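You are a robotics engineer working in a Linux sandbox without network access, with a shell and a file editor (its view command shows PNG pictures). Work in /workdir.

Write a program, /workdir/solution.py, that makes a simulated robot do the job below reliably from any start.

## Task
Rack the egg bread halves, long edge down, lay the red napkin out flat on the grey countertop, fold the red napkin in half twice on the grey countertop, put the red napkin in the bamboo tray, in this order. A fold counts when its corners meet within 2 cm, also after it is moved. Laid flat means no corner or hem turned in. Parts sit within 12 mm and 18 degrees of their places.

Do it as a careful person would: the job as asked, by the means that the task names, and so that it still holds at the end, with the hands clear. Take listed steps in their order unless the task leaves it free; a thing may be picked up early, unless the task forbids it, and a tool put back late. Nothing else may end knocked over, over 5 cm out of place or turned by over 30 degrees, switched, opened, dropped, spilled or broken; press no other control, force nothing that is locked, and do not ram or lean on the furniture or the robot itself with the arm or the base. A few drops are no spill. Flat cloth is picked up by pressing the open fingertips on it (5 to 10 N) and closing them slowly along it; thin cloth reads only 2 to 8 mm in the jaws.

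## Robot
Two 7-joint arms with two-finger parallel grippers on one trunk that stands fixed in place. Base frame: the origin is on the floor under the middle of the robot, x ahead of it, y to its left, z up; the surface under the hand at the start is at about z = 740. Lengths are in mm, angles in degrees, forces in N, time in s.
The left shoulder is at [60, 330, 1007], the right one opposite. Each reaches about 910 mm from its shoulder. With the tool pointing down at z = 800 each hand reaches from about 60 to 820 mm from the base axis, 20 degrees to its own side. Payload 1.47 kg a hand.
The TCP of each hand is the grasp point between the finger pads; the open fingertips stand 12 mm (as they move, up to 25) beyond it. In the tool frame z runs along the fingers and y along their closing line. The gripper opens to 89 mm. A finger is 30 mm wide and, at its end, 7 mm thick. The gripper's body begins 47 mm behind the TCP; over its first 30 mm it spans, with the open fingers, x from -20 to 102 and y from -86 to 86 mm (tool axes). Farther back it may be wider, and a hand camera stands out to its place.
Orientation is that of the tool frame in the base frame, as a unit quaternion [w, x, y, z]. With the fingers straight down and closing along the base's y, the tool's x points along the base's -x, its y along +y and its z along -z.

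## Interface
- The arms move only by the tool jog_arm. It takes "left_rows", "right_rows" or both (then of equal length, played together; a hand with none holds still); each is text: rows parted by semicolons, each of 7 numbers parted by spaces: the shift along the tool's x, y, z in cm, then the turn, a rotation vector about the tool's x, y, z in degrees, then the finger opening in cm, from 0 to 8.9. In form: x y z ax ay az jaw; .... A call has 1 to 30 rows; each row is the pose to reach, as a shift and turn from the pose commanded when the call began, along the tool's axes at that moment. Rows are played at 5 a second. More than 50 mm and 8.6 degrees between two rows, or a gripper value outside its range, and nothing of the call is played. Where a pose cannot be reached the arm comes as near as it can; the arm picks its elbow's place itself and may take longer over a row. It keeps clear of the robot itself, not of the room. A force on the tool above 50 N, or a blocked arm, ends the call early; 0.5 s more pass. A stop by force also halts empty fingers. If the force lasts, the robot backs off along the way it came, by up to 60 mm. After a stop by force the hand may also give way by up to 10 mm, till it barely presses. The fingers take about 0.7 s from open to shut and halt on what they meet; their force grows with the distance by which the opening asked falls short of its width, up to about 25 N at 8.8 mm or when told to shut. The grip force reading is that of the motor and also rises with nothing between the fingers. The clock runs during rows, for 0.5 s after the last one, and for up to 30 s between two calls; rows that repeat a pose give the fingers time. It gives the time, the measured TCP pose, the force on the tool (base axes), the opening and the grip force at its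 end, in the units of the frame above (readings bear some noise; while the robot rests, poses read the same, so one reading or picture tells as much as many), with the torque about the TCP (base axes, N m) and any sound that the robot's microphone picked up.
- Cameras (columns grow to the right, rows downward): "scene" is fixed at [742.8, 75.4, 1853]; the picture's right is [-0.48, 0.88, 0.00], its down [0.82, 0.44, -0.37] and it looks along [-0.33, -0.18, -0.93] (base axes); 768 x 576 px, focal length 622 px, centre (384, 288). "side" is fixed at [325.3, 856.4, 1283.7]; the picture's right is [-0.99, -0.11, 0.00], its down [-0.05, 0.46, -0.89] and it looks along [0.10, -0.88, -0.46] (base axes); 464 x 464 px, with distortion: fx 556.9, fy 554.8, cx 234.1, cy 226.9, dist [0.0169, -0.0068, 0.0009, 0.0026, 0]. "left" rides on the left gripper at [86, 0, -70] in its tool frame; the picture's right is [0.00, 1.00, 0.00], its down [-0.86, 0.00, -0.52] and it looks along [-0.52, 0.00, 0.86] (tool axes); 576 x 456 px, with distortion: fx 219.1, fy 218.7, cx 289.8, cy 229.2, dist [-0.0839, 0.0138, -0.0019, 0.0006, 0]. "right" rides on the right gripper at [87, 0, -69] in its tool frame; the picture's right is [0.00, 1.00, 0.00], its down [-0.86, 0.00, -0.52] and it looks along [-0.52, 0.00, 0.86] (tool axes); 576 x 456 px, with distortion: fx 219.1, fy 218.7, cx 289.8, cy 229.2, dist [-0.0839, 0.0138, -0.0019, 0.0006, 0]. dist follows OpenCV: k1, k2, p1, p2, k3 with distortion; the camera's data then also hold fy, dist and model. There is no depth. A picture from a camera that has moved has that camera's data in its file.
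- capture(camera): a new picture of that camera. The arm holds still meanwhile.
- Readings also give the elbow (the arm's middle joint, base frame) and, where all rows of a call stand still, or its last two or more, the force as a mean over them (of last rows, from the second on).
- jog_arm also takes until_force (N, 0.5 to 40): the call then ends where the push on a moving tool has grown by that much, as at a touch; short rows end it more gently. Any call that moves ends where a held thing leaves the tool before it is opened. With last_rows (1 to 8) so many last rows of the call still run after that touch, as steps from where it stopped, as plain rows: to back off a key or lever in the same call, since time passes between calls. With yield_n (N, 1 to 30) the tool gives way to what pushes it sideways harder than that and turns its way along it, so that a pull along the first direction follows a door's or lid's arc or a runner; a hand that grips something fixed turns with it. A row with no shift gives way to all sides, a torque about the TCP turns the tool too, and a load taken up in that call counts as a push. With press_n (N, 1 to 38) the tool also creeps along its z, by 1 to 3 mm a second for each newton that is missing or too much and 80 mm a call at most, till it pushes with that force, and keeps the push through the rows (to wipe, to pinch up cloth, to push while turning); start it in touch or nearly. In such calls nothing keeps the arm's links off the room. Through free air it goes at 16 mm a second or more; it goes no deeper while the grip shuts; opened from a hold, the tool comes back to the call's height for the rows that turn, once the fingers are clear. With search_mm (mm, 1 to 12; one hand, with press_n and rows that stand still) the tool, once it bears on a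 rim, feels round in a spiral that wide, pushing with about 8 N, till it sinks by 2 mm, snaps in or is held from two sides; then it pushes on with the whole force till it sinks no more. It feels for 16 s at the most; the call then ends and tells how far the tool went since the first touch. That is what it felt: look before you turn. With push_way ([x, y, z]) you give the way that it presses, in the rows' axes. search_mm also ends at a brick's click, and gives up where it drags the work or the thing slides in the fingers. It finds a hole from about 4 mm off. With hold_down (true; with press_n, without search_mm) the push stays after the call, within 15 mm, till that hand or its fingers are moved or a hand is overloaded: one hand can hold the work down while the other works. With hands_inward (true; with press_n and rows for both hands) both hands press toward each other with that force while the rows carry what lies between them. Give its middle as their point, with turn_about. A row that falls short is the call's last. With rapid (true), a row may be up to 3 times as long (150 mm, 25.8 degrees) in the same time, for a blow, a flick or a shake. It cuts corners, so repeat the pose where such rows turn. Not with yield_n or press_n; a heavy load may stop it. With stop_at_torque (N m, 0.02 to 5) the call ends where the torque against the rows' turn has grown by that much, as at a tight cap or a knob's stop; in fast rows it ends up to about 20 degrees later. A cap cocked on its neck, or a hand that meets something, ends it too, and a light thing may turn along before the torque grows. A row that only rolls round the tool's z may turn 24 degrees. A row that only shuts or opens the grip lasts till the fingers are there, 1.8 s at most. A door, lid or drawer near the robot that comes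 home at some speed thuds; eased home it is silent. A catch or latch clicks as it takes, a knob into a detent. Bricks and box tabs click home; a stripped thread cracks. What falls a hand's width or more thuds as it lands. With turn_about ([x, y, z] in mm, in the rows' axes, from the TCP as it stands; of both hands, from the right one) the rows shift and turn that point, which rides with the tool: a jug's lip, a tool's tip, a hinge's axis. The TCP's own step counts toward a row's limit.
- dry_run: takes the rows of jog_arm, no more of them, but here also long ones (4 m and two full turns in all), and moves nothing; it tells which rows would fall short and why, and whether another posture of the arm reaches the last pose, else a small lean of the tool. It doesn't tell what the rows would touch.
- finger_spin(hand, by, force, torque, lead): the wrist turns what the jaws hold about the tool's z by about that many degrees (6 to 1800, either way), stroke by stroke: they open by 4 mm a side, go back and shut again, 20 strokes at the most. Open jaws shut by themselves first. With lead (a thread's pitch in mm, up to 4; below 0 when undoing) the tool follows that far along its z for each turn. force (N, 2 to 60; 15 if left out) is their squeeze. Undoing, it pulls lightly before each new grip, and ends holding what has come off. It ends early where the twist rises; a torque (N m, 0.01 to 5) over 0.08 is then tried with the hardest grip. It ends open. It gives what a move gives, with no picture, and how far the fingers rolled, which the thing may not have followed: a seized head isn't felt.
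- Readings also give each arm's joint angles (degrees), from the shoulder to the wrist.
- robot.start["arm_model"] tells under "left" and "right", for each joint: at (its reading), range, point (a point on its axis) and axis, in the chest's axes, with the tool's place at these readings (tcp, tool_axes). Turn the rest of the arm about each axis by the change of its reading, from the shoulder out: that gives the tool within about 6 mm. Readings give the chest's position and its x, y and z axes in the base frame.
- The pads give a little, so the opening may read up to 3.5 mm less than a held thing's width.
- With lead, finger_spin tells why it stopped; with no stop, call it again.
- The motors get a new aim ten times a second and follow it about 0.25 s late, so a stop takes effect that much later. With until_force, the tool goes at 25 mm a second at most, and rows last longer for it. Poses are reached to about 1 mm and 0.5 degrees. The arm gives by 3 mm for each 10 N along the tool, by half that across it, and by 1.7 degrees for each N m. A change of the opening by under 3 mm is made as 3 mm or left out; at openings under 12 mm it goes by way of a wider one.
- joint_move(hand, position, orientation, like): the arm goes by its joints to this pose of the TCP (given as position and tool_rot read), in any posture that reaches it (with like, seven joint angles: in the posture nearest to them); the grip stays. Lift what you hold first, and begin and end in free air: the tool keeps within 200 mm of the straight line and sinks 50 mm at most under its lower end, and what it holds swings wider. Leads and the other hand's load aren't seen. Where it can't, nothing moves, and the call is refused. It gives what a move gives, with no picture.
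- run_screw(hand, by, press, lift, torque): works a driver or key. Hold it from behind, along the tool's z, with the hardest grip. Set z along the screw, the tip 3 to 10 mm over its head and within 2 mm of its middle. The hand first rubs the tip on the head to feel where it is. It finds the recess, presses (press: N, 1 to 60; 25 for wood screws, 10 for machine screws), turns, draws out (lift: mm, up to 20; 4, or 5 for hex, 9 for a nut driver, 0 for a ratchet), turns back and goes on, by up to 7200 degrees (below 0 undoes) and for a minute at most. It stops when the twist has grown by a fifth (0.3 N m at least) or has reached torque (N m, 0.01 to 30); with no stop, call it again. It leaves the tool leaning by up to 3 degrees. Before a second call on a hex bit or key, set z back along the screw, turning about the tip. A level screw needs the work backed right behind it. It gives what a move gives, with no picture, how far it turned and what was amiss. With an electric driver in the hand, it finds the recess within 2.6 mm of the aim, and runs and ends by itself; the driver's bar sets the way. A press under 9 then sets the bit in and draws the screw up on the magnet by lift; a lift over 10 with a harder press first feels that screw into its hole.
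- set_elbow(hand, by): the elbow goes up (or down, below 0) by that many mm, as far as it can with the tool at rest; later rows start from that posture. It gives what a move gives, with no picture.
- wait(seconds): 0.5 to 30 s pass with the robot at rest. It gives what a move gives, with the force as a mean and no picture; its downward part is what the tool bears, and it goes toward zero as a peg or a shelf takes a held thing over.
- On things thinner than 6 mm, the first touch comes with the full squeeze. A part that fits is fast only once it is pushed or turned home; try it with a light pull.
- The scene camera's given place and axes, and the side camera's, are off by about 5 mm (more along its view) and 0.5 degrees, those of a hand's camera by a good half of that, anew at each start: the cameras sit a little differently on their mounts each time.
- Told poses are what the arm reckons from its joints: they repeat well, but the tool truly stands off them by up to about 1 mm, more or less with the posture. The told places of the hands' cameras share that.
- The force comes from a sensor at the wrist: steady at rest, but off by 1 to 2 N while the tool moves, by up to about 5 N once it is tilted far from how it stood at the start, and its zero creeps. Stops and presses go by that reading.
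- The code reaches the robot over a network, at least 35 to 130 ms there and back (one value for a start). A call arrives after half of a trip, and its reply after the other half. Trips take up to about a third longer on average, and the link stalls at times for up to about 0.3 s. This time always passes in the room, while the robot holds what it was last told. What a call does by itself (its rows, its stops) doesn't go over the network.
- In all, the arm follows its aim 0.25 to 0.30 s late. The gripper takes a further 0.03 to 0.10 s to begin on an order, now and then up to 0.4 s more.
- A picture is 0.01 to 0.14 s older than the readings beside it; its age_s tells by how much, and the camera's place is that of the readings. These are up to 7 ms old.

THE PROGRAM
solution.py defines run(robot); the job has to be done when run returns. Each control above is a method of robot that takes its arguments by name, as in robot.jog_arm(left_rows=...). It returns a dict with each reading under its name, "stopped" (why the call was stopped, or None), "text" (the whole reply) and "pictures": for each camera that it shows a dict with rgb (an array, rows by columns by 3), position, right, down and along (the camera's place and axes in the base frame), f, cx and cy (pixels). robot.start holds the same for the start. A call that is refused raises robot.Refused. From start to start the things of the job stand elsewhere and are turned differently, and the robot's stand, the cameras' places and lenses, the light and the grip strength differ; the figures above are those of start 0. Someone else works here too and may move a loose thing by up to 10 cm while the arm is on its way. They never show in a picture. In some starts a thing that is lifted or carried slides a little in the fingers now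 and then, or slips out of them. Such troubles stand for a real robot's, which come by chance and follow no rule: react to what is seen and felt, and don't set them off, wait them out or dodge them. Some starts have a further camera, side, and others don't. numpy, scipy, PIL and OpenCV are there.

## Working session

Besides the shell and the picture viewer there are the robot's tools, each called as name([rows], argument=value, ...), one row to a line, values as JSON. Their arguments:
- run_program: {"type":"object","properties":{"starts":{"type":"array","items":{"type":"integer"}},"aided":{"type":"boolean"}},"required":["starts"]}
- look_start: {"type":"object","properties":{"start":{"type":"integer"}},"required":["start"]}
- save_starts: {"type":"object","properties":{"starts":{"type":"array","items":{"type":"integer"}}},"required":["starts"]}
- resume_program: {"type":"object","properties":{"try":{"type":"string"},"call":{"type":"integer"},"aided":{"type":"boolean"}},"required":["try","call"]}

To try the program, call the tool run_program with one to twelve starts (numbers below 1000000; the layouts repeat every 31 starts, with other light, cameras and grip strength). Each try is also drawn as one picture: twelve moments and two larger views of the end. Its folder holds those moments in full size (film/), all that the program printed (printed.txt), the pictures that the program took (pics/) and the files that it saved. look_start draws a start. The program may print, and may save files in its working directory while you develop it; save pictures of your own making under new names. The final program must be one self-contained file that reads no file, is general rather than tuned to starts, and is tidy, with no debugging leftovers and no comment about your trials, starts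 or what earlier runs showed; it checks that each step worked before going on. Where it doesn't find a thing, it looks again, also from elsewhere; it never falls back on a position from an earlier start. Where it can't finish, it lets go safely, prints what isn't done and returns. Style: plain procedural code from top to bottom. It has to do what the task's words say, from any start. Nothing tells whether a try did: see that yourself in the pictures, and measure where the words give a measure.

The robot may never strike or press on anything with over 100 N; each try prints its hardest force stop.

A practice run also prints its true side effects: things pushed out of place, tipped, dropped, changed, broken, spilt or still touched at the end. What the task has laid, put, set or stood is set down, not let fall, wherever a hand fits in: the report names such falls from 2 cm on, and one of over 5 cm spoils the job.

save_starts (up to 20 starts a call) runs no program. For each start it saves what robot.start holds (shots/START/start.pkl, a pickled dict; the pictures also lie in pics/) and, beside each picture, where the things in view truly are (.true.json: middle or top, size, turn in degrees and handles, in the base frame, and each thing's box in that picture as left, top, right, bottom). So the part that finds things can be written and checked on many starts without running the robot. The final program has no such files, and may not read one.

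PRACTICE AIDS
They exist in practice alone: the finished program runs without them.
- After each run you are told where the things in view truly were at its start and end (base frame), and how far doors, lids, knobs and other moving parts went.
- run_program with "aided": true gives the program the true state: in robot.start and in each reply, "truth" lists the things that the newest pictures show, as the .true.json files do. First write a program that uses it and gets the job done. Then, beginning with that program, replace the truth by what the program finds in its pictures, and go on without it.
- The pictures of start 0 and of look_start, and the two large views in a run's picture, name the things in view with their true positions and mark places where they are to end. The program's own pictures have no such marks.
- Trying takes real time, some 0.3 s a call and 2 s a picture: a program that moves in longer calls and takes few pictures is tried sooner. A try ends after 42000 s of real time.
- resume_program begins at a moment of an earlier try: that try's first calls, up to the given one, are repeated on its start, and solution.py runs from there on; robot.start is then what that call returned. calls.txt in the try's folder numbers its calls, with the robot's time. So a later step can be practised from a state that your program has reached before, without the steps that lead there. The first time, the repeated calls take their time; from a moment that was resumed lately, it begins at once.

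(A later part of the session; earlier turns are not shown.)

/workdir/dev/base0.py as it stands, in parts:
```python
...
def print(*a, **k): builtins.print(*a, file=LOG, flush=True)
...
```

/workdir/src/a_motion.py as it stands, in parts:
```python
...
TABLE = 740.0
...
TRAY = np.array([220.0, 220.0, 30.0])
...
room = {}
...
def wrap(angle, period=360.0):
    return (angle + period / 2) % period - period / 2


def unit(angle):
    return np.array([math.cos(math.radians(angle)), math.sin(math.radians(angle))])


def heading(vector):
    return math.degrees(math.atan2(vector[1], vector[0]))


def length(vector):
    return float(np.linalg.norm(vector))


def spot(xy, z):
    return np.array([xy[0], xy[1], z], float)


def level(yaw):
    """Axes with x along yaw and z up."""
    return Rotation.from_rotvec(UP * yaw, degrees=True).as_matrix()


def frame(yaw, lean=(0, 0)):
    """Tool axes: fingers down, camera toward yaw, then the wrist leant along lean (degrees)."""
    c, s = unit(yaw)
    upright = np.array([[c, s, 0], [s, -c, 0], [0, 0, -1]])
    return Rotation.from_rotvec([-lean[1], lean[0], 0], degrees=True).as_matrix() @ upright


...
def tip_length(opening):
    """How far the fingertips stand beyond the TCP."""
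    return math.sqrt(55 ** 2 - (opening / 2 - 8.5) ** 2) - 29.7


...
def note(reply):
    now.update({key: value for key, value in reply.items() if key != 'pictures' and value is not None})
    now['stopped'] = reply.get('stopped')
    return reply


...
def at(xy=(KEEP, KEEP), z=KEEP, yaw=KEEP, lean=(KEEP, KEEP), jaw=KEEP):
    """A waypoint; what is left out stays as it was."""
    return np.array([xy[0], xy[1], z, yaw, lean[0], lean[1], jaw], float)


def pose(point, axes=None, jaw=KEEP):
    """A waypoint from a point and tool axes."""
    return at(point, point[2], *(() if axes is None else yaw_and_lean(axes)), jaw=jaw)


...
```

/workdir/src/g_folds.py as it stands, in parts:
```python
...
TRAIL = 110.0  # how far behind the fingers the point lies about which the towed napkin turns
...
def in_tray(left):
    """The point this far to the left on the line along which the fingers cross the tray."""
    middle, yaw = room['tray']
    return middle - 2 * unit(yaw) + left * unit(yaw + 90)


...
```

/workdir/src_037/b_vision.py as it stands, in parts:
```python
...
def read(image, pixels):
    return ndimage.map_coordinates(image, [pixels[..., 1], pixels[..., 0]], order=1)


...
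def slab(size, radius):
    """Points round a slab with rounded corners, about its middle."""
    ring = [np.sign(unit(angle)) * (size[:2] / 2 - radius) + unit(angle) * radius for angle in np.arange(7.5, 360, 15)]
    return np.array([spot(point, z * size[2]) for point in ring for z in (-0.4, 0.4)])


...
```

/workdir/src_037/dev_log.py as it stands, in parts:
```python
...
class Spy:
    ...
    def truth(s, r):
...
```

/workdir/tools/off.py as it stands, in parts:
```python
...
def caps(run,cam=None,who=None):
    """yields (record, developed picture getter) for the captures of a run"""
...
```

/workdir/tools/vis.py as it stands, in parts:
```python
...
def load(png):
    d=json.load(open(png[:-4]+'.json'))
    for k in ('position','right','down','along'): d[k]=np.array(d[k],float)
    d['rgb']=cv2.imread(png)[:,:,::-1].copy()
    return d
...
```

```bash
cd /workdir; cat src/b_vision.py
```

```text
# ---------------------------------------------------------------- pictures

def project(picture, points):
    """Pixels of points given in the base frame; far outside the picture for those it cannot show."""
    rays = np.asarray(points, float) - picture['position']
    depth = rays @ picture['along']
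    x, y = (rays @ picture[way] / np.maximum(depth, 1e-3) for way in ('right', 'down'))
    r2 = x * x + y * y
    hidden = (depth < 1) | (r2 > 4)
    if picture.get('dist') is not None:
        k1, k2, p1, p2, k3 = picture['dist']
        gain = 1 + r2 * (k1 + r2 * (k2 + r2 * k3))
        x, y = x * gain + 2 * p1 * x * y + p2 * (r2 + 2 * x * x), y * gain + p1 * (r2 + 2 * y * y) + 2 * p2 * x * y
    pixels = np.stack([picture['cx'] + picture['f'] * x, picture['cy'] + picture.get('fy', picture['f']) * y], -1)
    pixels[hidden] = -1e4
    return pixels.astype(np.float32)


def read(image, pixels):
    return ndimage.map_coordinates(image, [pixels[..., 1], pixels[..., 0]], order=1)


def sample(picture, layer, points):
    """A layer of the picture at a 2D array of points."""
    return cv2.remap(picture[layer], project(picture, points), None, cv2.INTER_LINEAR)


def plane(centre, half, z, pitch=1.0):
    """A level grid of points, with x along its columns and y along its rows."""
    steps = np.arange(-half, half, pitch)
    x, y = np.meshgrid(centre[0] + steps, centre[1] + steps)
    return np.stack([x, y, np.full_like(x, z)], -1)


def disc(radius):
    return cv2.getStructuringElement(cv2.MORPH_ELLIPSE, (2 * radius + 1, 2 * radius + 1))


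def opened(mask, radius):
    return cv2.morphologyEx(mask.astype(np.uint8), cv2.MORPH_OPEN, disc(radius)) > 0


def closed(mask, radius):
    return cv2.morphologyEx(mask.astype(np.uint8), cv2.MORPH_CLOSE, disc(radius)) > 0


def grown(mask, radius):
    return cv2.dilate(mask.astype(np.uint8), disc(radius)) > 0


def blobs(mask, least=1):
    """The connected parts of a mask, the largest first."""
    count, labels, stats, _ = cv2.connectedComponentsWithStats(mask.astype(np.uint8))
    return [labels == k for k in sorted(range(1, count), key=lambda k: -stats[k, 4]) if stats[k, 4] >= least]


def ramp(values, low, high):
    return np.clip((values - low) / (high - low), 0, 1).astype(np.float32)


def mount_error(picture, hand):
    """How far a hand's camera sits from its told place (tool axes), from the outline of the open fingers."""
    half, tip = opening(hand) / 2 + 1.0, tip_length(opening(hand))
    edges = [((12, half, tip), (-12, half, tip), (0, 0, 1)),
             ((-15, half, tip - 3), (-15, half, tip - 24), (-1, 0, 0)),
             ((15, half + 7, tip - 2), (15, half + 7, tip - 13), (0, 1, 0)),
             ((15, half + 2.5, tip), (15, half + 5.5, tip), (0, 0, 1))]
    sides = ([1, 1, 1], [1, -1, 1])
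    rim = np.concatenate([np.linspace(a, b, 8) * side for a, b, _ in edges for side in sides])
    out = np.repeat([np.multiply(way, side) for *_, way in edges for side in sides], 8, 0)
    light = cv2.GaussianBlur(np.sqrt(picture['rgb'].max(-1).astype(np.float32)), (0, 0), 1.0)
    best = np.zeros(3)
    for span, gap in ((9, 2), (2, 1), (0.5, 1)):
        shifts = best + span * np.mgrid[-1:1:13j, -1:1:13j, -1:1:13j].reshape(3, -1).T
        outer, inner = (read(light, project(picture, position(hand) + (rim + out * way - shifts[:, None]) @ axes_of(hand).T))
                        for way in (gap, -gap))
        contrast = (outer - inner).mean(1)
        best = shifts[contrast.argmax()]
    return best if contrast.max() > 1.8 else np.zeros(3)


def past_fingers(picture, hand):
    """The part of a hand camera's picture that its own gripper leaves free."""
    half, tip = opening(hand) / 2, tip_length(opening(hand))
    seen = np.ones(picture['rgb'].shape[:2], np.float32)
    seen[int(picture['cy'] + 0.55 * picture['f']):] = 0
    for side in (1, -1):
        for ys, zs in (((-2, 11), (1.5, -44)), ((-2, 27), (-30, -58))):
            corners = np.array([(x, side * (half + y), tip + z) for x in (-17, 17) for y in ys for z in zs])
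            hull = cv2.convexHull(project(picture, position(hand) + corners @ axes_of(hand).T))
            cv2.fillConvexPoly(seen, hull.round().astype(np.int32), 0)
    return seen


def develop(picture, camera):
    """Adds layers (0 to 1) that tell the things apart by their colour against the grey countertop."""
    picture = {**picture, **{key: np.array(picture[key], float) for key in ('position', 'right', 'down', 'along')}}
    rgb = cv2.GaussianBlur(np.asarray(picture['rgb'], np.float32), (0, 0), 0.7) + 4
    picture.update(hue=np.log(rgb[..., :2] / rgb[..., 1:]), light=np.log(rgb.max(-1)), seen=np.ones_like(rgb[..., 0]))
    if camera in HANDS:
        if camera not in mounts:
            mounts[camera] = mount_error(picture, camera)
        picture['position'] += axes_of(camera) @ mounts[camera]
        picture['seen'] = past_fingers(picture, camera)
    if camera not in greys:
        points = plane((620, 0), 450, TABLE, 6)[:, 38:-38]
        hues = sample(picture, 'hue', points)[sample(picture, 'seen', points) > 0.99]
        greys[camera] = np.array([0, 0.05], np.float32)
        for spread in (0.3, 0.12, 0.06):
            near = hues[np.abs(hues - greys[camera]).max(-1) < spread]
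            greys[camera] = np.median(near, 0) if len(near) else greys[camera]
    red, yellow = np.moveaxis(picture['hue'] - greys[camera], -1, 0)
    warm = ramp(yellow, 0.13, 0.3) * ramp(1.3 * yellow + 0.1 - red, 0, 0.1)
    tan = ramp(red + yellow, 0.14, 0.34) * ramp(2 * yellow + 0.1 - red, 0, 0.1)
    rails = ramp(cv2.morphologyEx(picture['light'], cv2.MORPH_TOPHAT, disc(7)), 0.1, 0.3) * grown(tan > 0.7, 12)
    picture.update(redness=red, yellowness=yellow, warm=warm, rack=cv2.morphologyEx(np.maximum(tan, rails), cv2.MORPH_CLOSE, disc(2)),
                   crumb=ramp(yellow, 0.2, 0.4) * ramp(yellow - 2.2 * red, 0.1, 0.3),
                   bread=warm * np.maximum(ramp(yellow, 0.5, 0.8), ramp(yellow - 2.2 * red, 0.1, 0.3)),
                   red=ramp(red, 0.35, 0.65) * ramp(red - 1.3 * yellow, 0, 0.2),
                   tone=np.log1p(10 * ramp(red + yellow / 2, 0, 1.2)) / math.log(11) * ramp(2 * red + 0.2 - yellow, 0, 0.1))
    picture['cloth'] = ramp(picture['tone'], 0.2, 0.4)
    picture['no bread'] = picture['seen'] * ~closed(opened(picture['bread'] > 0.7, 3), 8)
    return picture


def look(robot, camera):
    return develop(robot.capture(camera=camera)['pictures'][camera], camera)


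def box_of(points):
    """The least box round points: its middle, its long and short side and the heading of the long one."""
    middle, sides, angle = cv2.minAreaRect(np.ascontiguousarray(points[:, :2], np.float32))
    return np.array(middle), max(sides), min(sides), angle + (90 if sides[1] > sides[0] else 0)


def slab(size, radius):
    """Points round a slab with rounded corners, about its middle."""
    ring = [np.sign(unit(angle)) * (size[:2] / 2 - radius) + unit(angle) * radius for angle in np.arange(7.5, 360, 15)]
    return np.array([spot(point, z * size[2]) for point in ring for z in (-0.4, 0.4)])


def outline_match(picture, layer, points, gap):
    """Contrast of a layer across the outline of a convex body, and the share of that outline in view."""
    view = picture['no bread' if layer == 'rack' else 'seen']
    hull = cv2.convexHull(project(picture, points), clockwise=False)[:, 0]
    ring = np.vstack([hull, hull[:1]])
    run = np.r_[0, np.cumsum(np.linalg.norm(np.diff(ring, axis=0), axis=1))]
    if not 20 < run[-1] < 4000:
        return 0.0, 0.0
    ahead, behind = (np.stack([np.interp(np.linspace(0, run[-1], 120) + step, run, ring[:, k], period=run[-1])
                               for k in (0, 1)], 1) for step in (0.5, -0.5))
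    rim, out = (ahead + behind) / 2, (ahead - behind)[:, ::-1] * [gap, -gap]
    seen = read(view, rim + out) * read(view, rim - out)
    return ((read(picture[layer], rim - out) - read(picture[layer], rim + out)) * seen).mean(), seen.mean()


def fit_outline(picture, layer, body, guess, steps):
    """The values for which the outline of body(values) suits a layer best, and how well (0 to 1)."""
    best = np.array(guess, float)
    for gap, scale in ((8, 1), (4, 0.5), (2.5, 0.25), (2, 0.125)):
        moves = scale * np.vstack([np.zeros(len(best)), np.diag(steps), -np.diag(steps)])
        for _ in range(12):
            choice = np.argmax([outline_match(picture, layer, body(best + step), gap)[0] for step in moves])
            best += moves[choice]
            if choice == 0:
                break
    contrast, seen = outline_match(picture, layer, body(best), 2.5)
    return best, contrast / max(seen, 0.35)


def fit_lying(picture, layer, size, radius, middle, yaw):
    """Middle, heading and quality of fit of a slab that lies on the countertop near the given place."""
    shape = slab(size, radius)
    (x, y, yaw), quality = fit_outline(picture, layer, lambda v: spot(v, TABLE + size[2] / 2) + shape @ level(v[2]).T,
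                                       [*middle, yaw], [3, 3, 3])
    return np.array([x, y]), yaw, quality


def find_lying(picture, layer, size, radius, centre, half, apart_from=()):
    """Searches a square of the countertop for a squarish slab; returns what fit_lying does."""
    points = plane(centre, half, TABLE + size[2] * 0.7, 4)
    image = (sample(picture, layer, points) - 0.5) * sample(picture, 'seen', points)
    for middle, yaw, *sides in apart_from:
        image[(np.abs((points - spot(middle, 0)) @ level(yaw))[..., :2] < np.array(sides) / 2 + 6).all(-1)] = -0.5
    patch = plane((0, 0), 4 * int(length(size[:2]) / 8 + 5), 0, 4)
    tries = []
    for yaw in range(0, 90, 6):
        depth = (size[:2].mean() / 2 - np.abs(patch @ level(yaw))[..., :2]).min(-1)
        inner, outer = (depth > 0) & (depth < 30), (depth < 0) & (depth > -16)
        kernel = (inner / inner.sum() - outer / outer.sum()).astype(np.float32)
        score = cv2.filter2D(image, -1, kernel, borderType=cv2.BORDER_CONSTANT)
        tries.append((score.max(), yaw, *points.reshape(-1, 3)[score.argmax(), :2]))
    _, yaw, *middle = max(tries)
    if size[0] != size[1]:
        patch = spot(middle, TABLE + 15) + plane((0, 0), 40, 0, 2) @ level(yaw).T
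        light, seen = sample(picture, 'light', patch), sample(picture, 'seen', patch) > 0.99
        across, along = ((np.abs(slope) * seen).sum() for slope in np.gradient(light))
        yaw += 90 * (along > across)
    return fit_lying(picture, layer, size, radius, middle, yaw)


def flat_breads(picture, centre, half):
    """Middle and heading of each bread half that lies face up."""
    points = plane(centre, half, TABLE + BREAD[2], 2)
    crumb = sample(picture, 'crumb', points) * sample(picture, 'seen', points) > 0.5
    found = []
    for part in blobs(opened(ndimage.binary_fill_holes(crumb), 5), 500):
        middle, long, short, yaw = box_of(points[part])
        if long < 1.5 * BREAD[0] and 0.65 * BREAD[1] < short < 1.5 * BREAD[1]:
            for layer in ('warm', 'bread'):
                *place, quality = fit_lying(picture, layer, BREAD, 9, middle, yaw)
                if quality > 0.5:
                    found.append(place)
                    break
    return found


def stray_breads(picture, centre, half):
    """Middle and heading of each patch that has the colour of bread, however it lies."""
    points = plane(centre, half, TABLE + 25, 2)
    bread = sample(picture, 'bread', points) * sample(picture, 'seen', points) > 0.5
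    boxes = [box_of(points[part]) for part in blobs(opened(closed(bread, 2), 3), 250)]
    return [(middle, yaw) for middle, long, _, yaw in boxes if long < 2 * BREAD[0]]


def slot_offset(picture, seat):
    """How far the half that stands at this seat is off along its slot, by where its top ends; 0 if unclear."""
    along = spot(unit(room['rack'][1]), 0)
    away = -np.sign((picture['position'] - seat) @ along)
    reach = np.arange(0.0, 80)
    line = seat + BREAD[1] / 2 * UP + away * reach[:, None] * along
    points = line + np.array([-3, 0, 3])[:, None, None] * np.cross(UP, along)
    crust = ndimage.grey_closing(sample(picture, 'warm', points).max(0), 13) > 0.5
    beyond = reach[np.argmin(crust)] - 42
    return away * beyond if abs(beyond) < 26 and sample(picture, 'seen', points)[1, np.argmin(crust)] > 0.5 else 0


# ---------------------------------------------------------------- looking round

def stand_aside(robot, hand):
    """Takes an empty hand up and out to its own side."""
    y = 480 if hand == 'left' else room['lane']
    move(robot, {hand: at(z=max(position(hand)[2], 900))})
    repose(robot, hand, at((360, y), 980, 0, (0, 0)))


def lookouts(robot):
    """Pictures of the countertop from one place after another."""
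    yield look(robot, 'scene')
    stand_aside(robot, 'left')
    move(robot, {'right': at(z=max(position('right')[2], 900), jaw=88)})
    for x, y in ((400, 0), (540, 110), (400, 280), (560, 380)):
        repose(robot, 'right', at((x, room['lane'] + y), 1060, 180, (0, 0)))
        yield look(robot, 'right')
    stand_aside(robot, 'right')
    yield look(robot, 'scene')


def search(robot, finder, pictures=()):
    """The first thing that finder returns for the given pictures, or else for new ones; None if there is none."""
    for picture in itertools.chain(pictures, lookouts(robot)):
        found = finder(picture)
        if found:
            return found
    return None


def tray_in(picture):
    middle, yaw, quality = find_lying(picture, 'warm', TRAY, 20, (560, room['lane']), 480)
    return (middle, wrap(yaw, 90)) if quality > 0.65 else None


def rack_in(picture, near=None):
    others = [(*room['tray'], *TRAY[:2])] + [(*bread, *BREAD[:2]) for bread in room['breads']]
    if near:
        fits = [find_lying(picture, 'rack', PLATE, 10, near[0], 200, others), fit_lying(picture, 'rack', PLATE, 10, *near)]
    else:
        fits = [find_lying(picture, 'rack', PLATE, 10, (620, room['lane']), 480, others)]
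    middle, yaw, quality = max(fits, key=lambda fit: fit[2])
    return (middle, yaw) if quality > (0.62 if near else 0.5) else None


def loose(breads):
    return [bread for bread in breads if 'rack' not in room or length(bread[0] - room['rack'][0]) > 70]


def breads_in(picture):
    return loose(flat_breads(picture, (600, room['lane'] + 150), 540))


def strays_in(picture):
    found = loose(stray_breads(picture, (600, room['lane'] + 150), 540))
    return [(middle, yaw) for middle, yaw in found
            if middle[0] > room['front'] and middle[1] > room['wall'] and np.abs(middle - room['tray'][0]).max() > 130]


def survey(robot):
    """Finds the tray, the bread and the rack, and from them how far the hands may go."""
    room.update(lane=position('right')[1], wall=position('right')[1] - 110, breads=[])
    pictures = [develop(robot.start['pictures'][camera], camera) for camera in ('right', 'scene', 'left')]
    room['tray'] = search(robot, tray_in, pictures)
    if not room['tray']:
        raise Trouble('the tray was not found')
    rim = spot(room['tray'][0], 0) + slab(TRAY, 20) @ level(room['tray'][1]).T
    room.update(front=rim[:, 0].min(), wall=rim[:, 1].min() - 5, lane=room['tray'][0][1] + 110)
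    for picture in pictures:
        room['breads'] += [new for new in breads_in(picture) if all(length(new[0] - old[0]) > 40 for old in room['breads'])]
    room['rack'] = search(robot, rack_in, pictures)
    if not room['rack']:
        raise Trouble('the rack was not found')
```

```bash
cd /workdir; ls runs | tail -14; for s in 130 139 147; do echo == $s; grep -n -E "take_edge|tow_to|lower_into|steps_in|view_tray|##  *(TRAY|edge|SHORT)" runs/038_start$s/log.txt | cut -c1-260; done
```

```text
037_start123
037_start99
038_start130
038_start131
038_start134
038_start137
038_start139
038_start140
038_start143
038_start147
038_start149
038_start150
038_start151
038_start154
== 130
264:242 2458s t=402.2 take_edge joi hand=right |r [474,-81,899] y-3 l0,0 F[0.1,-0.4,0.2] j88.1/0.1 q7=34
265:243 2461s t=403.4 take_edge jog  |r [475,-82,826] y-3 l-0,-0 F[0.6,0.0,0.2] j29.9/0.2 q7=35
266:244 2463s t=None take_edge cap camera=right nap [[564,80,742],[562,85,742],[567,80,744],[566,68,741]] 0.26
268:245 2469s t=404.9 take_edge jog  |r [474,-82,771] y-3 l0,0 F[0.0,-0.1,-0.4] j29.9/0.1 q7=33
269:246 2484s t=406.1 take_edge jog press_n=6 |r [475,-80,767] y-3 l-0,-0 F[-0.6,-0.2,5.7] j29.9/0.2 q7=33 T[0.1,-0.1,-0.01]
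270:247 2635s t=413.6 take_edge jog press_n=6 |r [476,-69,768] y-3 l0,-0 F[0.0,-1.6,6.7] j4.8/7.3 q7=34 T[0.01,-0.05,0.02]
271:248 2666s t=415.2 take_edge jog  |r [475,-70,768] y-3 l0,0 F[0.4,-0.1,0.6] j4.8/6.5 q7=34
273:##   edge 4.8
274:250 2767s t=None tow_to_tray cap camera=scene nap [[564,77,742],[562,82,742],[567,77,744],[566,66,741]] 0.25
275:251 2862s t=428.3 tow_to_tray jog  |r [283,-200,819] y-40 l0,1 F[0.2,-0.7,-0.1] j4.4/6.3 q7=71 ELBOW 102 STOP stopped in row 25 (right hand): the arm was blocked (forearm on something outside); the co
276:252 2865s t=None lower_into_tray cap camera=right nap [[430,-154,742],[432,-149,742],[433,-156,744],[425,-164,741]] 0.23
278:##   TRAY NOT SEEN 0.0
279:253 2910s t=431.4 lower_into_tray jog  |r [302,-272,816] y-21 l1,2 F[0.4,-0.4,-0.1] j4.4/5.7 q7=41 ELBOW 112 STOP stopped in row 8 (right hand): the arm was blocked; the commanded pose is now the measured
280:##   SHORT of end [-24.27007161 152.15286883  36.59228906] stopped in row 8 (right hand): the arm was blocked; the commanded pose is now the measured one
281:254 2926s t=432.7 lower_into_tray jog  |r [302,-272,816] y-21 l0,2 F[0.6,-0.1,0.1] j17.7/0.0 q7=41 ELBOW 112
282:255 2952s t=439.2 lower_into_tray jog  |r [323,-340,926] y1 l0,1 F[0.4,-0.2,-0.2] j17.7/0.1 q7=4 ELBOW 114 STOP stopped in row 23 (right hand): the arm was blocked (forearm on something outside); the co
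283:256 2955s t=440.6 view_tray jog  |r [323,-340,926] y1 l0,1 F[0.5,-0.2,-0.1] j88.4/0.0 q7=4 ELBOW 114
284:257 2961s t=443.3 view_tray joi hand=right |r [328,-338,930] y91 l-0,-0 F[0.3,-0.2,-0.1] j88.4/0.0 q7=-92
285:258 2962s t=None view_tray cap camera=right nap [[413,-156,741],[412,-151,742],[416,-156,744],[413,-168,741]] 0.24
287:## TRAY empty
293:## elbow (102, 'tow_to_tray')
== 139
239:218 2470s t=381.0 take_edge joi hand=right |r [477,-73,900] y-3 l0,-0 F[-0.2,-0.2,0.3] j87.8/0.0 q7=35
240:219 2474s t=382.2 take_edge jog  |r [476,-74,825] y-3 l-0,0 F[-0.1,-0.4,0.1] j29.9/0.1 q7=35
241:220 2475s t=None take_edge cap camera=right nap [[571,78,741],[560,91,742],[563,92,743],[563,86,746]] 0.26
243:221 2481s t=383.6 take_edge jog  |r [477,-73,771] y-3 l0,-0 F[0.0,-0.4,0.3] j29.9/0.0 q7=34
244:222 2497s t=384.8 take_edge jog press_n=6 |r [478,-72,767] y-3 l-0,-0 F[-0.9,-0.8,4.7] j29.9/0.0 q7=34 T[0.13,0.02,-0.02]
245:223 2541s t=387.4 take_edge jog press_n=6 |r [479,-60,768] y-3 l-0,-0 F[0.0,-1.0,6.6] j11.9/18.0 q7=36 T[0.05,-0.01,0.0]
246:224 2564s t=389.0 take_edge jog  |r [479,-59,770] y-3 l-0,-0 F[0.2,0.0,4.6] j6.5/5.6 q7=36
248:##   edge 2.5
249:226 2591s t=None tow_to_tray cap camera=scene nap [[569,78,741],[559,89,742],[562,89,743],[561,82,746]] 0.24
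250:227 2715s t=397.9 tow_to_tray jog  |r [302,-230,816] y-30 l0,0 F[-0.3,-0.3,0.3] j2.5/12.6 q7=55 ELBOW 109 STOP stopped in row 28 (right hand): the arm was blocked (forearm on something outside); the co
251:228 2718s t=None lower_into_tray cap camera=right nap [[432,-158,741],[427,-143,742],[429,-144,743],[426,-151,746]] 0.23
253:##   TRAY NOT SEEN 0.0
254:229 2797s t=402.3 lower_into_tray jog  |r [346,-426,779] y0 l-0,13 F[-0.3,0.2,2.0] j2.5/12.8 q7=18 ELBOW 127
255:230 2813s t=403.5 lower_into_tray jog  |r [346,-426,779] y0 l-0,13 F[-0.4,0.1,1.2] j17.6/0.0 q7=18 ELBOW 127
256:231 2827s t=406.0 lower_into_tray jog  |r [346,-392,870] y1 l-0,8 F[-0.2,0.0,0.5] j17.6/0.1 q7=10 ELBOW 108 STOP stopped in row 10 (right hand): the arm was blocked (forearm on something outside); the co
257:232 2830s t=407.4 view_tray jog  |r [346,-391,879] y1 l-0,8 F[-0.4,-0.2,0.7] j88.6/0.0 q7=9 ELBOW 107
258:233 2836s t=410.2 view_tray joi hand=right |r [348,-340,930] y90 l-0,-0 F[-0.6,-0.5,0.4] j88.6/0.0 q7=-92
259:234 2837s t=None view_tray cap camera=right nap [[415,-286,746],[407,-278,747],[409,-277,748],[410,-283,751]] 0.26
262:## TRAY [-13.  -8.] 3 0.95 7 (178, 168, ([-4.0, -3.0], 0.93)) true 11 [[66,71,1],[58,79,2],[60,80,3],[61,74,6]] [-12.  -6.] 765.0
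268:## elbow (107, 'view_tray')
== 147
238:220 2481s t=382.0 take_edge joi hand=right |r [477,-81,900] y-5 l0,0 F[-0.2,0.0,0.1] j87.6/0.1 q7=37
239:221 2484s t=383.1 take_edge jog  |r [477,-80,825] y-5 l-0,-0 F[-0.2,-0.1,0.4] j29.6/0.1 q7=36
240:222 2485s t=None take_edge cap camera=right nap [[573,76,741],[569,81,741],[570,75,744],[570,62,741]] 0.26
242:223 2493s t=384.5 take_edge jog  |r [476,-80,772] y-5 l-0,0 F[-0.3,0.0,0.6] j29.6/0.1 q7=36
243:224 2507s t=385.6 take_edge jog press_n=6 |r [477,-79,767] y-5 l-0,-0 F[-0.7,-0.1,4.2] j29.6/0.0 q7=36 T[0.13,-0.0,-0.02]
244:225 2541s t=388.4 take_edge jog press_n=6 |r [480,-67,767] y-5 l-0,0 F[-0.6,-1.0,7.1] j4.0/23.6 q7=38 T[-0.03,0.0,-0.0]
245:226 2570s t=390.0 take_edge jog  |r [477,-68,768] y-5 l0,0 F[0.4,-0.3,0.7] j3.6/23.3 q7=38
246:##   edge 3.6
247:227 2573s t=None tow_to_tray cap camera=scene nap [[573,73,741],[569,78,741],[570,72,743],[570,60,741]] 0.25
248:228 2651s t=394.6 tow_to_tray jog  |r [426,-287,821] y-5 l0,-0 F[0.0,0.5,0.0] j3.6/24.1 q7=13
249:229 2653s t=None lower_into_tray cap camera=right nap [[517,-155,741],[513,-151,741],[514,-156,743],[514,-169,741]] 0.23
251:230 2719s t=398.0 lower_into_tray jog  |r [416,-415,779] y-6 l1,13 F[-0.4,0.4,0.3] j3.6/24.0 q7=20 ELBOW 134
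252:231 2734s t=399.2 lower_into_tray jog  |r [417,-415,779] y-6 l1,13 F[0.2,0.0,0.3] j17.6/0.1 q7=19 ELBOW 134
253:232 2748s t=402.6 lower_into_tray jog  |r [426,-329,930] y-6 l-0,0 F[-0.3,0.1,0.1] j17.6/0.1 q7=13 ELBOW 106
254:233 2751s t=403.9 view_tray jog  |r [426,-329,930] y-6 l-0,0 F[-0.2,0.0,0.0] j87.6/0.1 q7=13 ELBOW 106
255:234 2759s t=406.6 view_tray joi hand=right |r [426,-330,930] y84 l-0,-0 F[-0.2,0.0,0.0] j87.6/0.1 q7=-84
256:235 2760s t=None view_tray cap camera=right nap [[510,-278,747],[507,-276,747],[507,-279,748],[506,-284,746]] 0.26
259:## TRAY [-3. -7.] 0 0.97 6 (177, 168, ([-1.0, -4.0], 0.93)) true 8 [[79,73,2],[76,74,2],[77,71,3],[76,66,1]] [-1. -5.] 760.0
265:## elbow (106, 'lower_into_tray')
```

```bash
cd /workdir; ls tools; cat > /tmp/am.py <<'E'
exec(open('/workdir/tools/off.py').read())
s=pickle.load(open('/workdir/shots/0/start.pkl','rb'))
import pprint
pprint.pprint(s['arm_model']['right'])
E
python3 /tmp/am.py; for s in 130 139 147; do python3 - <<E
exec(open('/workdir/tools/off.py').read())
R=caps('038_start$s')
for r in R[-8:]:
    print(r['n'],r['who'],r['camera'],np.round(r['now']['right_position']),r['now']['right_joint angles'],r['now']['right_elbow'])
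print({k:v for k,v in R[-1]['room'].items() if k in('wall','tray','front','work','lane')})
E
done
```

```text
b.sh
chk.py
colstat.py
crop.py
ears.py
m.sh
mont.py
off.py
p.sh
recs.py
views.py
vis.py
z.py
{'at': [-58.14, -14.6, 41.36, 117.2, 9.97, 74.05, 159.62],
 'axis': [[0.0, 0.0, 1.0],
          [0.8493, 0.5279, 0.0],
          [-0.1331, 0.2141, 0.9677],
          [0.2999, 0.9393, -0.1666],
          [0.901, -0.3363, -0.274],
          [0.3496, 0.9369, 0.0],
          [0.0008, -0.0003, -1.0]],
 'point': [[60.0, -330.0, 0.0],
           [60.0, -330.0, 0.0],
           [21.0, -267.3, 283.5],
           [70.6, -281.3, 293.5],
           [403.5, -391.2, 273.0],
           [403.5, -391.2, 273.0],
           [474.8, -417.8, 176.1]],
 'range': [[-175.0, 175.0],
           [-116.0, 118.0],
           [-175.0, 175.0],
           [-3.0, 181.0],
           [-175.0, 175.0],
           [-95.0, 178.0],
           [-175.0, 175.0]],
 'slides': [False, False, False, False, False, False, False],
 'tcp': [474.9, -417.9, 26.3],
 'tool_axes': [[-1.0, 0.0014, -0.0008],
               [0.0014, 1.0, -0.0003],
               [0.0008, -0.0003, -1.0]]}
222 fold_again right [539.  78. 851.] [35.5, 43.4, 4.8, 72.8, 1.8, 70.2, 38.5] [252.1, -187.0, 1184.0]
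229 fold_again right [517. 195. 931.] [48.7, 51.8, 2.0, 46.2, -3.4, 80.2, 50.3] [231.9, -131.0, 1147.0]
238 view_napkin left [460. -72. 935.] [27.1, 3.2, 5.9, 118.7, -0.4, 58.2, 123.1] [117.9, -294.0, 1297.0]
239 view_napkin right [460. -72. 935.] [27.1, 3.2, 5.9, 118.7, -0.4, 58.2, 123.1] [117.9, -294.0, 1297.0]
244 take_edge right [475. -82. 826.] [29.6, 14.0, 1.3, 124.8, -0.5, 40.8, 34.7] [165.0, -269.1, 1279.0]
250 tow_to_tray scene [475. -70. 768.] [32.5, 22.6, -0.4, 123.8, 0.5, 33.8, 34.3] [196.0, -243.9, 1257.0]
252 lower_into_tray right [ 283. -200.  819.] [30.1, -26.6, 0.6, 169.5, -0.2, 37.6, 71.2] [-13.1, -372.1, 1292.9]
258 view_tray right [ 328. -338.  930.] [-0.4, -40.0, -1.3, 157.4, -0.9, 62.6, -91.8] [-87.9, -330.0, 1265.0]
{'lane': np.float64(-248.075), 'wall': np.float64(-474.10672222218017), 'tray': (array([ 327.5  , -358.075]), np.float64(0.75)), 'front': np.float64(216.46827777781982), 'work': array([520.,  75.])}
198 fold_again right [539.  74. 850.] [34.5, 42.6, 5.7, 74.3, 1.4, 69.3, 39.0] [252.0, -191.9, 1187.0]
205 fold_again right [518. 196. 932.] [47.7, 53.8, 4.3, 42.6, -5.0, 82.6, 50.9] [237.0, -129.9, 1138.0]
214 view_napkin left [460. -72. 936.] [24.9, 2.9, 8.2, 119.1, -0.7, 57.8, 123.5] [117.1, -295.2, 1296.9]
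215 view_napkin right [460. -72. 936.] [24.9, 2.9, 8.2, 119.1, -0.7, 57.8, 123.5] [117.1, -295.2, 1296.9]
220 take_edge right [476. -74. 825.] [32.6, 15.2, -1.0, 123.2, -0.2, 41.6, 34.7] [168.0, -262.0, 1276.0]
226 tow_to_tray scene [479. -59. 771.] [33.2, 23.3, -0.3, 121.9, 0.2, 34.8, 35.7] [198.1, -240.0, 1255.1]
228 lower_into_tray right [ 302. -230.  816.] [25.7, -25.0, -3.7, 168.9, -3.0, 36.7, 55.2] [-7.2, -366.0, 1294.9]
234 view_tray right [ 348. -340.  930.] [-1.0, -34.9, -1.0, 154.3, -0.6, 60.6, -91.9] [-63.9, -329.1, 1277.0]
{'lane': np.float64(-249.64999999999998), 'wall': np.float64(-475.0826750089526), 'tray': (array([ 347.25, -359.65]), np.float64(0.375)), 'front': np.float64(236.81732499104737), 'work': array([520.,  75.])}
200 fold_again right [542.  75. 850.] [33.6, 43.6, 7.2, 72.8, 0.0, 70.2, 39.4] [256.1, -192.1, 1182.9]
207 fold_again right [517. 195. 932.] [47.2, 51.6, 5.5, 46.6, -6.4, 80.1, 51.6] [233.9, -134.1, 1148.1]
216 view_napkin left [460. -72. 935.] [22.4, 3.1, 10.7, 118.7, -0.9, 58.2, 123.7] [119.0, -295.0, 1297.1]
217 view_napkin right [460. -72. 935.] [22.4, 3.1, 10.7, 118.7, -0.9, 58.2, 123.7] [119.0, -295.0, 1297.1]
222 take_edge right [477. -80. 825.] [31.9, 14.7, -1.0, 124.0, 0.4, 41.1, 36.1] [167.1, -265.0, 1276.9]
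227 tow_to_tray scene [477. -68. 768.] [32.9, 23.1, -0.7, 123.1, 0.0, 34.1, 37.6] [197.1, -242.0, 1255.7]
229 lower_into_tray right [ 426. -287.  821.] [20.1, -4.1, -13.6, 148.7, -1.5, 35.3, 13.0] [93.0, -331.0, 1302.9]
235 view_tray right [ 426. -330.  930.] [1.0, -17.6, -1.0, 141.3, -0.3, 56.2, -83.9] [21.0, -332.1, 1302.1]
{'lane': np.float64(-235.75), 'wall': np.float64(-468.5921698862402), 'tray': (array([ 426.125, -349.875]), np.float64(-6.0)), 'front': np.float64(304.5328301137598), 'work': array([520.,  75.])}
```

```bash
cd /workdir; cat > tools/kin.py <<'E'
exec(open('/workdir/tools/off.py').read())
S0=pickle.load(open('/workdir/shots/0/start.pkl','rb')); note(S0)
M=S0['arm_model']['right']; CH=np.array(S0['chest position'])
def fk(q):
    R=np.eye(3); t=np.zeros(3); P=[];A=[]
    for a,p,q0,qq in zip(M['axis'],M['point'],M['at'],q):
        a=np.array(a);p=np.array(p); A.append(R@a);P.append(R@p+t+CH)
        r=Rotation.from_rotvec(a*(qq-q0),degrees=True).as_matrix()
        t=R@(p-r@p)+t; R=R@r
    return R@np.array(M['tcp'])+t+CH, R@np.array(M['tool_axes']).T, np.array(P), np.array(A)
def ik(q,p,ax,W=np.ones(7),n=30):
    q=np.array(q,float)
    for _ in range(n):
        x,R,P,A=fk(q)
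        e=np.r_[(p-x)/1000,Rotation.from_matrix(ax@R.T).as_rotvec()]
        if np.abs(e).max()<1e-4: break
        J=np.vstack([np.cross(A,(x-P)/1000).T,A.T])*W
        q+=W*np.degrees(J.T@np.linalg.solve(J@J.T+1e-6*np.eye(6),e*min(1,0.1/np.abs(e).max())))
    return q
def follow(q,pts):
    out=[]
    x,R,_,_=fk(q); cur=pose(x,R); cur[6]=0
    for t in pts:
        t=np.where(np.isnan(t),cur,t); t[3]=cur[3]+wrap(t[3]-cur[3])
        n=int(length(t[:3]-cur[:3])/6)+1
        for k in range(1,n+1):
            w=cur+(t-cur)*k/n; q=ik(q,w[:3],frame(w[3],w[4:6]))
        cur=t; out.append((t,q.copy(),fk(q)[2][3]))
    return out
def towpath(start,yaw0):
    behind=unit(yaw0+90); first,last=start+TRAIL*behind,in_tray(60+TRAIL)
    run=abs(last[1]-first[1])
    track=CubicHermiteSpline([0,1],[first,last],[-run*behind,-run*unit(room['tray'][1]+90)])
    ways={s:heading(track(s,1)) for s in np.linspace(0,1,17)[1:]}
    return [at(track(s)+TRAIL*unit(w),min(790+150*s,822),w+90,(0,0)) for s,w in ways.items()]
def tips_at(left,height,lean):
    yaw=room['tray'][1]; axes=frame(yaw,lean*unit(yaw+90))
    return pose(spot(in_tray(left),TABLE+height)-tip_length(0)*axes[:,2],axes)
E
cat > /tmp/k1.py <<'E'
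exec(open('/workdir/tools/kin.py').read())
for q,tray in (([32.5,22.6,-0.4,123.8,0.5,33.8,34.3],((327.5,-358),.75)),([32.9,23.1,-0.7,123.1,0.0,34.1,37.6],((426.1,-349.9),-6))):
    room['tray']=np.array(tray[0]),tray[1]
    x,R,P,A=fk(q); print(x.round(),P[3].round())
    for t,qq,e in follow(q,towpath(x[:2],-3)+[tips_at(0,50,4),tips_at(-45,30,11),tips_at(-72,15,13),tips_at(-70,70,13),at(in_tray(20),930,lean=(0,0))]): print(t[:4].round(),qq.round(),e.round())
E
python3 /tmp/k1.py
```

```text
[475. -69. 768.] [ 196. -244. 1257.]
[448. -79. 799. -16.] [ 35.  14.  -3. 130.   1.  36.  48.] [ 161. -261. 1278.]
[425. -87. 809. -26.] [ 37.   9.  -4. 135.   1.  36.  59.] [ 141. -273. 1288.]
[405. -94. 818. -33.] [ 38.   5.  -4. 139.   1.  36.  67.] [ 122. -286. 1295.]
[ 386. -103.  822.  -38.] [ 39.   1.  -4. 143.   0.  36.  73.] [ 106. -297. 1299.]
[ 369. -113.  822.  -42.] [ 39.  -3.  -4. 147.  -0.  36.  77.] [  93. -308. 1302.]
[ 352. -124.  822.  -44.] [ 39.  -6.  -4. 151.  -1.  35.  80.] [  78. -320. 1304.]
[ 337. -137.  822.  -45.] [ 39. -10.  -4. 155.  -1.  35.  81.] [  63. -332. 1305.]
[ 322. -150.  822.  -46.] [ 38. -14.  -4. 159.  -2.  35.  81.] [  47. -345. 1304.]
[ 308. -166.  822.  -45.] [ 38. -18.  -4. 162.  -2.  36.  80.] [  29. -359. 1302.]
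[ 296. -182.  822.  -44.] [ 37. -23.  -5. 166.  -3.  37.  78.] [  11. -372. 1298.]
[ 286. -200.  822.  -41.] [ 36. -27.  -7. 169.  -5.  38.  75.] [  -7. -386. 1292.]
[ 281. -219.  822.  -37.] [ 34. -31.  -9. 172.  -7.  39.  69.] [ -24. -397. 1285.]
[ 280. -239.  822.  -31.] [ 32. -34. -12. 173. -11.  41.  61.] [ -38. -404. 1278.]
[ 286. -260.  822.  -23.] [ 30. -35. -17. 173. -14.  42.  51.] [ -43. -407. 1276.]
[ 301. -281.  822.  -13.] [ 29. -33. -22. 172. -18.  41.  37.] [ -34. -405. 1279.]
[ 325. -298.  822.    1.] [ 31. -28. -29. 168. -21.  39.  21.] [ -10. -402. 1287.]
[ 325. -356.  815.    1.] [ 23. -27. -32. 168. -29.  39.  17.] [ -14. -392. 1288.]
[ 326. -398.  794.    1.] [ 17. -20. -31. 167. -40.  33.  21.] [  15. -372. 1298.]
[ 326. -424.  779.    1.] [ 14. -14. -33. 167. -46.  28.  22.] [  41. -364. 1302.]
[ 326. -422.  834.    1.] [ 15. -29. -30. 165. -40.  44.  17.] [ -31. -381. 1286.]
[ 325. -338.  930.    1.] [ 25. -44. -25. 157. -19.  66.  14.] [ -86. -423. 1250.]
[477. -68. 767.] [ 197. -242. 1256.]
[472. -81. 799.  -5.] [ 32.  17.  -1. 126.   0.  37.  36.] [ 176. -259. 1272.]
[467. -95. 809.  -7.] [ 31.  14.  -1. 128.   1.  38.  37.] [ 165. -267. 1278.]
[ 461. -108.  818.   -9.] [ 31.  11.  -2. 130.   1.  39.  38.] [ 154. -276. 1284.]
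[ 456. -122.  822.  -11.] [ 30.   9.  -3. 133.   1.  39.  38.] [ 145. -283. 1288.]
[ 451. -135.  822.  -12.] [ 30.   7.  -3. 135.   1.  38.  38.] [ 139. -288. 1291.]
[ 447. -149.  822.  -13.] [ 29.   6.  -4. 137.   1.  37.  37.] [ 132. -294. 1293.]
[ 442. -163.  822.  -13.] [ 28.   4.  -5. 139.   1.  37.  36.] [ 126. -299. 1295.]
[ 438. -176.  822.  -13.] [ 28.   3.  -5. 141.   0.  37.  35.] [ 120. -304. 1297.]
[ 435. -190.  822.  -13.] [ 27.   1.  -6. 142.   0.  36.  34.] [ 115. -309. 1299.]
[ 432. -204.  822.  -13.] [ 26.  -0.  -7. 144.  -0.  36.  32.] [ 110. -313. 1300.]
[ 430. -218.  822.  -13.] [ 25.  -1.  -8. 145.  -0.  36.  30.] [ 105. -317. 1301.]
[ 428. -233.  822.  -12.] [ 24.  -2.  -9. 146.  -1.  36.  27.] [ 101. -321. 1302.]
[ 427. -247.  822.  -11.] [ 23.  -3. -10. 147.  -1.  36.  24.] [  98. -324. 1302.]
[ 427. -261.  822.  -10.] [ 22.  -3. -11. 148.  -1.  36.  21.] [  96. -327. 1302.]
[ 428. -276.  822.   -8.] [ 21.  -4. -13. 148.  -1.  36.  17.] [  95. -329. 1303.]
[ 430. -290.  822.   -6.] [ 20.  -4. -14. 148.  -2.  36.  13.] [  95. -331. 1303.]
[ 424. -348.  815.   -6.] [ 16.  -4. -17. 149.  -9.  35.  12.] [  95. -336. 1303.]
[ 420. -390.  794.   -6.] [ 13.   0. -19. 150. -21.  32.  18.] [ 114. -335. 1300.]
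[ 417. -416.  779.   -6.] [ 11.   4. -21. 150. -25.  28.  19.] [ 130. -335. 1296.]
[ 417. -414.  834.   -6.] [ 12.  -6. -20. 148. -24.  40.  17.] [  80. -344. 1304.]
[ 426. -330.  930.   -6.] [ 19. -18. -18. 141.  -7.  57.  11.] [  23. -360. 1301.]
```

```bash
cd /workdir; cat > /tmp/k2.py <<'E'
exec(open('/workdir/tools/kin.py').read())
trays=[]
for n in range(31):
    T=[t for t in truth(n) if t['name']=='bamboo tray']
    if T: trays.append((n,np.array(T[0]['centre'][:2]),wrap(T[0]['yaw'],90)))
print([(n,c.round().astype(int).tolist(),round(y)) for n,c,y in trays])
q0=np.array([32.5,22.6,-0.4,123.8,0.5,33.8,34.3])
for d in (0,25,45):
    q=ik(q0+np.array([d,0,-d,0,0,0,0]),np.array([475,-80,900.]),frame(-3))
    print('d',d,q.round(),fk(q)[2][3].round())
    q=follow(q,[at((475,-70),768)])[0][1]; print(q.round(),fk(q)[2][3].round())
    for n,c,y in trays:
        if n not in (6,15,23,26,0,10): continue
        room['tray']=c,y
        rim=spot(c,0)+slab(TRAY,20)@level(y).T; wall=rim[:,1].min()-5
        o=follow(q,towpath(np.array([475,-70.]),-3)+[tips_at(0,50,4),tips_at(-45,30,11),tips_at(-66,15,13),tips_at(-66,70,13),at(in_tray(20),880,lean=(0,0))])
        Q=np.array([a[1] for a in o]);E=np.array([a[2] for a in o])
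        print('  ',n,c.round(),'min margin',(E[:,1]-wall).min().round(),'max y',E[:,1].max().round(),'qmin',Q.min(0).round(),'qmax',Q.max(0).round())
E
python3 /tmp/k2.py
```

```text
[(0, [336, -463], -1), (1, [400, -410], 0), (2, [496, -434], 4), (3, [420, -406], 2), (4, [438, -414], 1), (5, [369, -458], -1), (6, [329, -362], 2), (7, [458, -453], 0), (8, [397, -398], -4), (9, [433, -420], 2), (10, [450, -660], 0), (11, [460, -450], -3), (12, [400, -410], 0), (13, [366, -444], -2), (14, [466, -557], -5), (15, [350, -360], 0), (16, [340, -452], 6), (17, [400, -410], 0), (18, [404, -402], 7), (19, [353, -460], 2), (20, [500, -410], 0), (21, [352, -400], -6), (22, [337, -406], -1), (23, [424, -347], -5), (24, [451, -418], 10), (25, [328, -866], -1), (26, [494, -348], 0), (27, [516, -516], 1), (28, [363, -463], -3), (29, [501, -405], 2), (30, [438, -467], 0)]
d 0 [ 32.   7.  -1. 120.   0.  53.  34.] [ 135. -284. 1291.]
[ 33.  22.  -1. 124.   0.  33.  35.] [ 195. -244. 1258.]
   0 [ 336. -463.] min margin 194.0 max y -263.0 qmin [  4. -33. -40. 129. -41.  21.  -3.] qmax [ 34.  15.  -2. 171.   1.  53.  57.]
   6 [ 329. -362.] min margin 63.0 max y -261.0 qmin [ 14. -40. -33. 130. -46.  28.  13.] qmax [ 39.  14.  -3. 174.   1.  55.  81.]
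   10 [ 450. -660.] min margin 376.0 max y -266.0 qmin [-14.  -0. -34. 118.  -0.  27. -47.] qmax [ 30.  30.  -1. 144.  11.  51.  32.]
   15 [ 350. -360.] min margin 71.0 max y -261.0 qmin [ 15. -33. -31. 129. -41.  27.  13.] qmax [ 37.  15.  -2. 169.   1.  52.  73.]
   23 [ 424. -347.] min margin 116.0 max y -260.0 qmin [ 13. -14. -21. 127. -26.  28.  10.] qmax [ 32.  16.  -1. 150.   1.  47.  39.]
   26 [ 494. -348.] min margin 133.0 max y -259.0 qmin [ 12.  -0. -19. 125. -18.  30.   0.] qmax [ 31.  18.  -1. 136.   2.  48.  32.]
d 25 [ 56.   8. -25. 120.   4.  53.  31.] [ 128. -271. 1291.]
[ 53.  24. -21. 124.  15.  34.  25.] [ 174. -211. 1255.]
   0 [ 336. -463.] min margin 134.0 max y -237.0 qmin [ 25. -42. -70. 129. -53.  25.   8.] qmax [ 59.  16. -25. 169.  11.  59.  65.]
   6 [ 329. -362.] min margin -2.0 max y -236.0 qmin [ 34. -47. -59. 130. -58.  35.  24.] qmax [ 65.  16. -26. 173.  11.  62.  90.]
   10 [ 450. -660.] min margin 405.0 max y -239.0 qmin [ -1.  -0. -52. 117.  -0.  29. -59.] qmax [ 53.  35. -24. 144.  26.  52.  24.]
   15 [ 350. -360.] min margin 9.0 max y -235.0 qmin [ 36. -40. -57. 129. -50.  31.  24.] qmax [ 63.  16. -25. 168.  11.  58.  80.]
   23 [ 424. -347.] min margin 77.0 max y -231.0 qmin [ 38. -18. -46. 126. -30.  28.  15.] qmax [ 55.  18. -23. 151.  12.  49.  37.]
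   26 [ 494. -348.] min margin 131.0 max y -230.0 qmin [ 34.  -0. -44. 125. -12.  29.  -2.] qmax [ 53.  19. -22. 137.  12.  48.  23.]
d 45 [ 74.  10. -44. 120.   8.  53.  28.] [ 120. -257. 1289.]
[ 66.  27. -34. 123.  26.  37.  17.] [ 156. -184. 1248.]
   0 [ 336. -463.] min margin 88.0 max y -212.0 qmin [ 35. -49. -86. 129. -70.  36.  14.] qmax [ 81.  19. -41. 168.  21.  65.  73.]
   6 [ 329. -362.] min margin -47.0 max y -212.0 qmin [ 45. -55. -75. 129. -71.  36.  32.] qmax [ 88.  19. -42. 172.  21.  68.  99.]
   10 [ 450. -660.] min margin 420.0 max y -214.0 qmin [  4.  -0. -65. 116.  -1.  31. -64.] qmax [ 68.  39. -39. 144.  34.  54.  18.]
   15 [ 350. -360.] min margin -36.0 max y -210.0 qmin [ 47. -48. -75. 129. -63.  36.  31.] qmax [ 86.  19. -41. 167.  21.  64.  88.]
   23 [ 424. -347.] min margin 33.0 max y -206.0 qmin [ 56. -25. -65. 126. -37.  27.  12.] qmax [ 75.  21. -39. 151.  21.  52.  36.]
   26 [ 494. -348.] min margin 129.0 max y -204.0 qmin [ 48.  -1. -64. 124.  -3.  29. -10.] qmax [ 68.  22. -38. 137.  21.  48.  17.]
```

```bash
cd /workdir; sed -i 's/for d in (0,25,45)/for d in (-25,-35,-50)/; s/^print(\[(n,c.*$//' /tmp/k2.py; python3 /tmp/k2.py
```

```text
d -25 [  8.   8.  24. 120.  -4.  53.  37.] [ 143. -297. 1291.]
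[ 12.  24.  20. 124. -14.  34.  45.] [ 216. -278. 1255.]
   0 [ 336. -463.] min margin 226.0 max y -289.0 qmin [-20. -30. -15. 129. -37.  20. -14.] qmax [ 11.  16.  21. 171.   7.  50.  55.]
   6 [ 329. -362.] min margin 122.0 max y -286.0 qmin [ -9. -36. -11. 130. -36.  24.   2.] qmax [ 18.  15.  21. 174.  11.  53.  76.]
   10 [ 450. -660.] min margin 343.0 max y -294.0 qmin [-32.  -0. -13. 118. -10.  27. -40.] qmax [  8.  27.  21. 144.   2.  51.  40.]
   15 [ 350. -360.] min margin 127.0 max y -286.0 qmin [ -9. -30.  -8. 129. -34.  25.   2.] qmax [ 14.  16.  21. 169.   9.  50.  69.]
   23 [ 424. -347.] min margin 128.0 max y -287.0 qmin [-12. -13.   4. 126. -28.  29.   4.] qmax [ 10.  18.  21. 150.   2.  47.  44.]
   26 [ 494. -348.] min margin 113.0 max y -288.0 qmin [-13.  -0.   5. 125. -27.  32.   0.] qmax [  9.  19.  22. 136.   0.  48.  40.]
d -35 [ -1.   8.  33. 120.  -6.  53.  38.] [ 147. -303. 1290.]
[  5.  25.  27. 124. -20.  35.  49.] [ 225. -292. 1252.]
   0 [ 336. -463.] min margin 230.0 max y -300.0 qmin [-30. -30.  -7. 129. -35.  20. -18.] qmax [  2.  17.  30. 171.  13.  50.  55.]
   6 [ 329. -362.] min margin 139.0 max y -296.0 qmin [-17. -36.  -4. 130. -32.  23.  -2.] qmax [ 12.  16.  30. 174.  17.  52.  75.]
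   10 [ 450. -660.] min margin 330.0 max y -306.0 qmin [-41.  -0.  -4. 117. -17.  27. -38.] qmax [ -1.  27.  30. 144.   0.  51.  43.]
   15 [ 350. -360.] min margin 145.0 max y -297.0 qmin [-18. -30.  -1. 129. -31.  24.  -2.] qmax [  7.  17.  30. 169.  14.  50.  69.]
   23 [ 424. -347.] min margin 125.0 max y -300.0 qmin [-22. -13.  14. 126. -29.  29.   2.] qmax [  2.  19.  30. 150.   4.  47.  48.]
   26 [ 494. -348.] min margin 101.0 max y -301.0 qmin [-23.  -0.  15. 124. -31.  33.   0.] qmax [  1.  20.  31. 136.   0.  48.  43.]
d -50 [-14.  10.  47. 120.  -9.  54.  41.] [ 154. -314. 1289.]
[ -4.  28.  37. 123. -28.  37.  54.] [ 236. -312. 1246.]
   0 [ 336. -463.] min margin 234.0 max y -285.0 qmin [-43. -31.   3. 129. -33.  19. -23.] qmax [ -9.  19.  44. 171.  20.  49.  58.]
   6 [ 329. -362.] min margin 162.0 max y -293.0 qmin [-28. -37.   5. 130. -26.  22.  -8.] qmax [  4.  18.  44. 174.  24.  52.  74.]
   10 [ 450. -660.] min margin 310.0 max y -325.0 qmin [-56.  -0.   8. 117. -27.  29. -35.] qmax [-12.  27.  44. 144.   0.  51.  48.]
   15 [ 350. -360.] min margin 156.0 max y -292.0 qmin [-30. -30.   9. 129. -27.  23.  -7.] qmax [ -2.  19.  44. 168.  21.  50.  69.]
   23 [ 424. -347.] min margin 121.0 max y -296.0 qmin [-37. -15.  26. 126. -31.  30.  -1.] qmax [ -9.  22.  44. 150.   9.  47.  53.]
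   26 [ 494. -348.] min margin 82.0 max y -320.0 qmin [-38.  -0.  28. 124. -37.  35.  -0.] qmax [ -9.  23.  44. 136.   0.  48.  48.]
```

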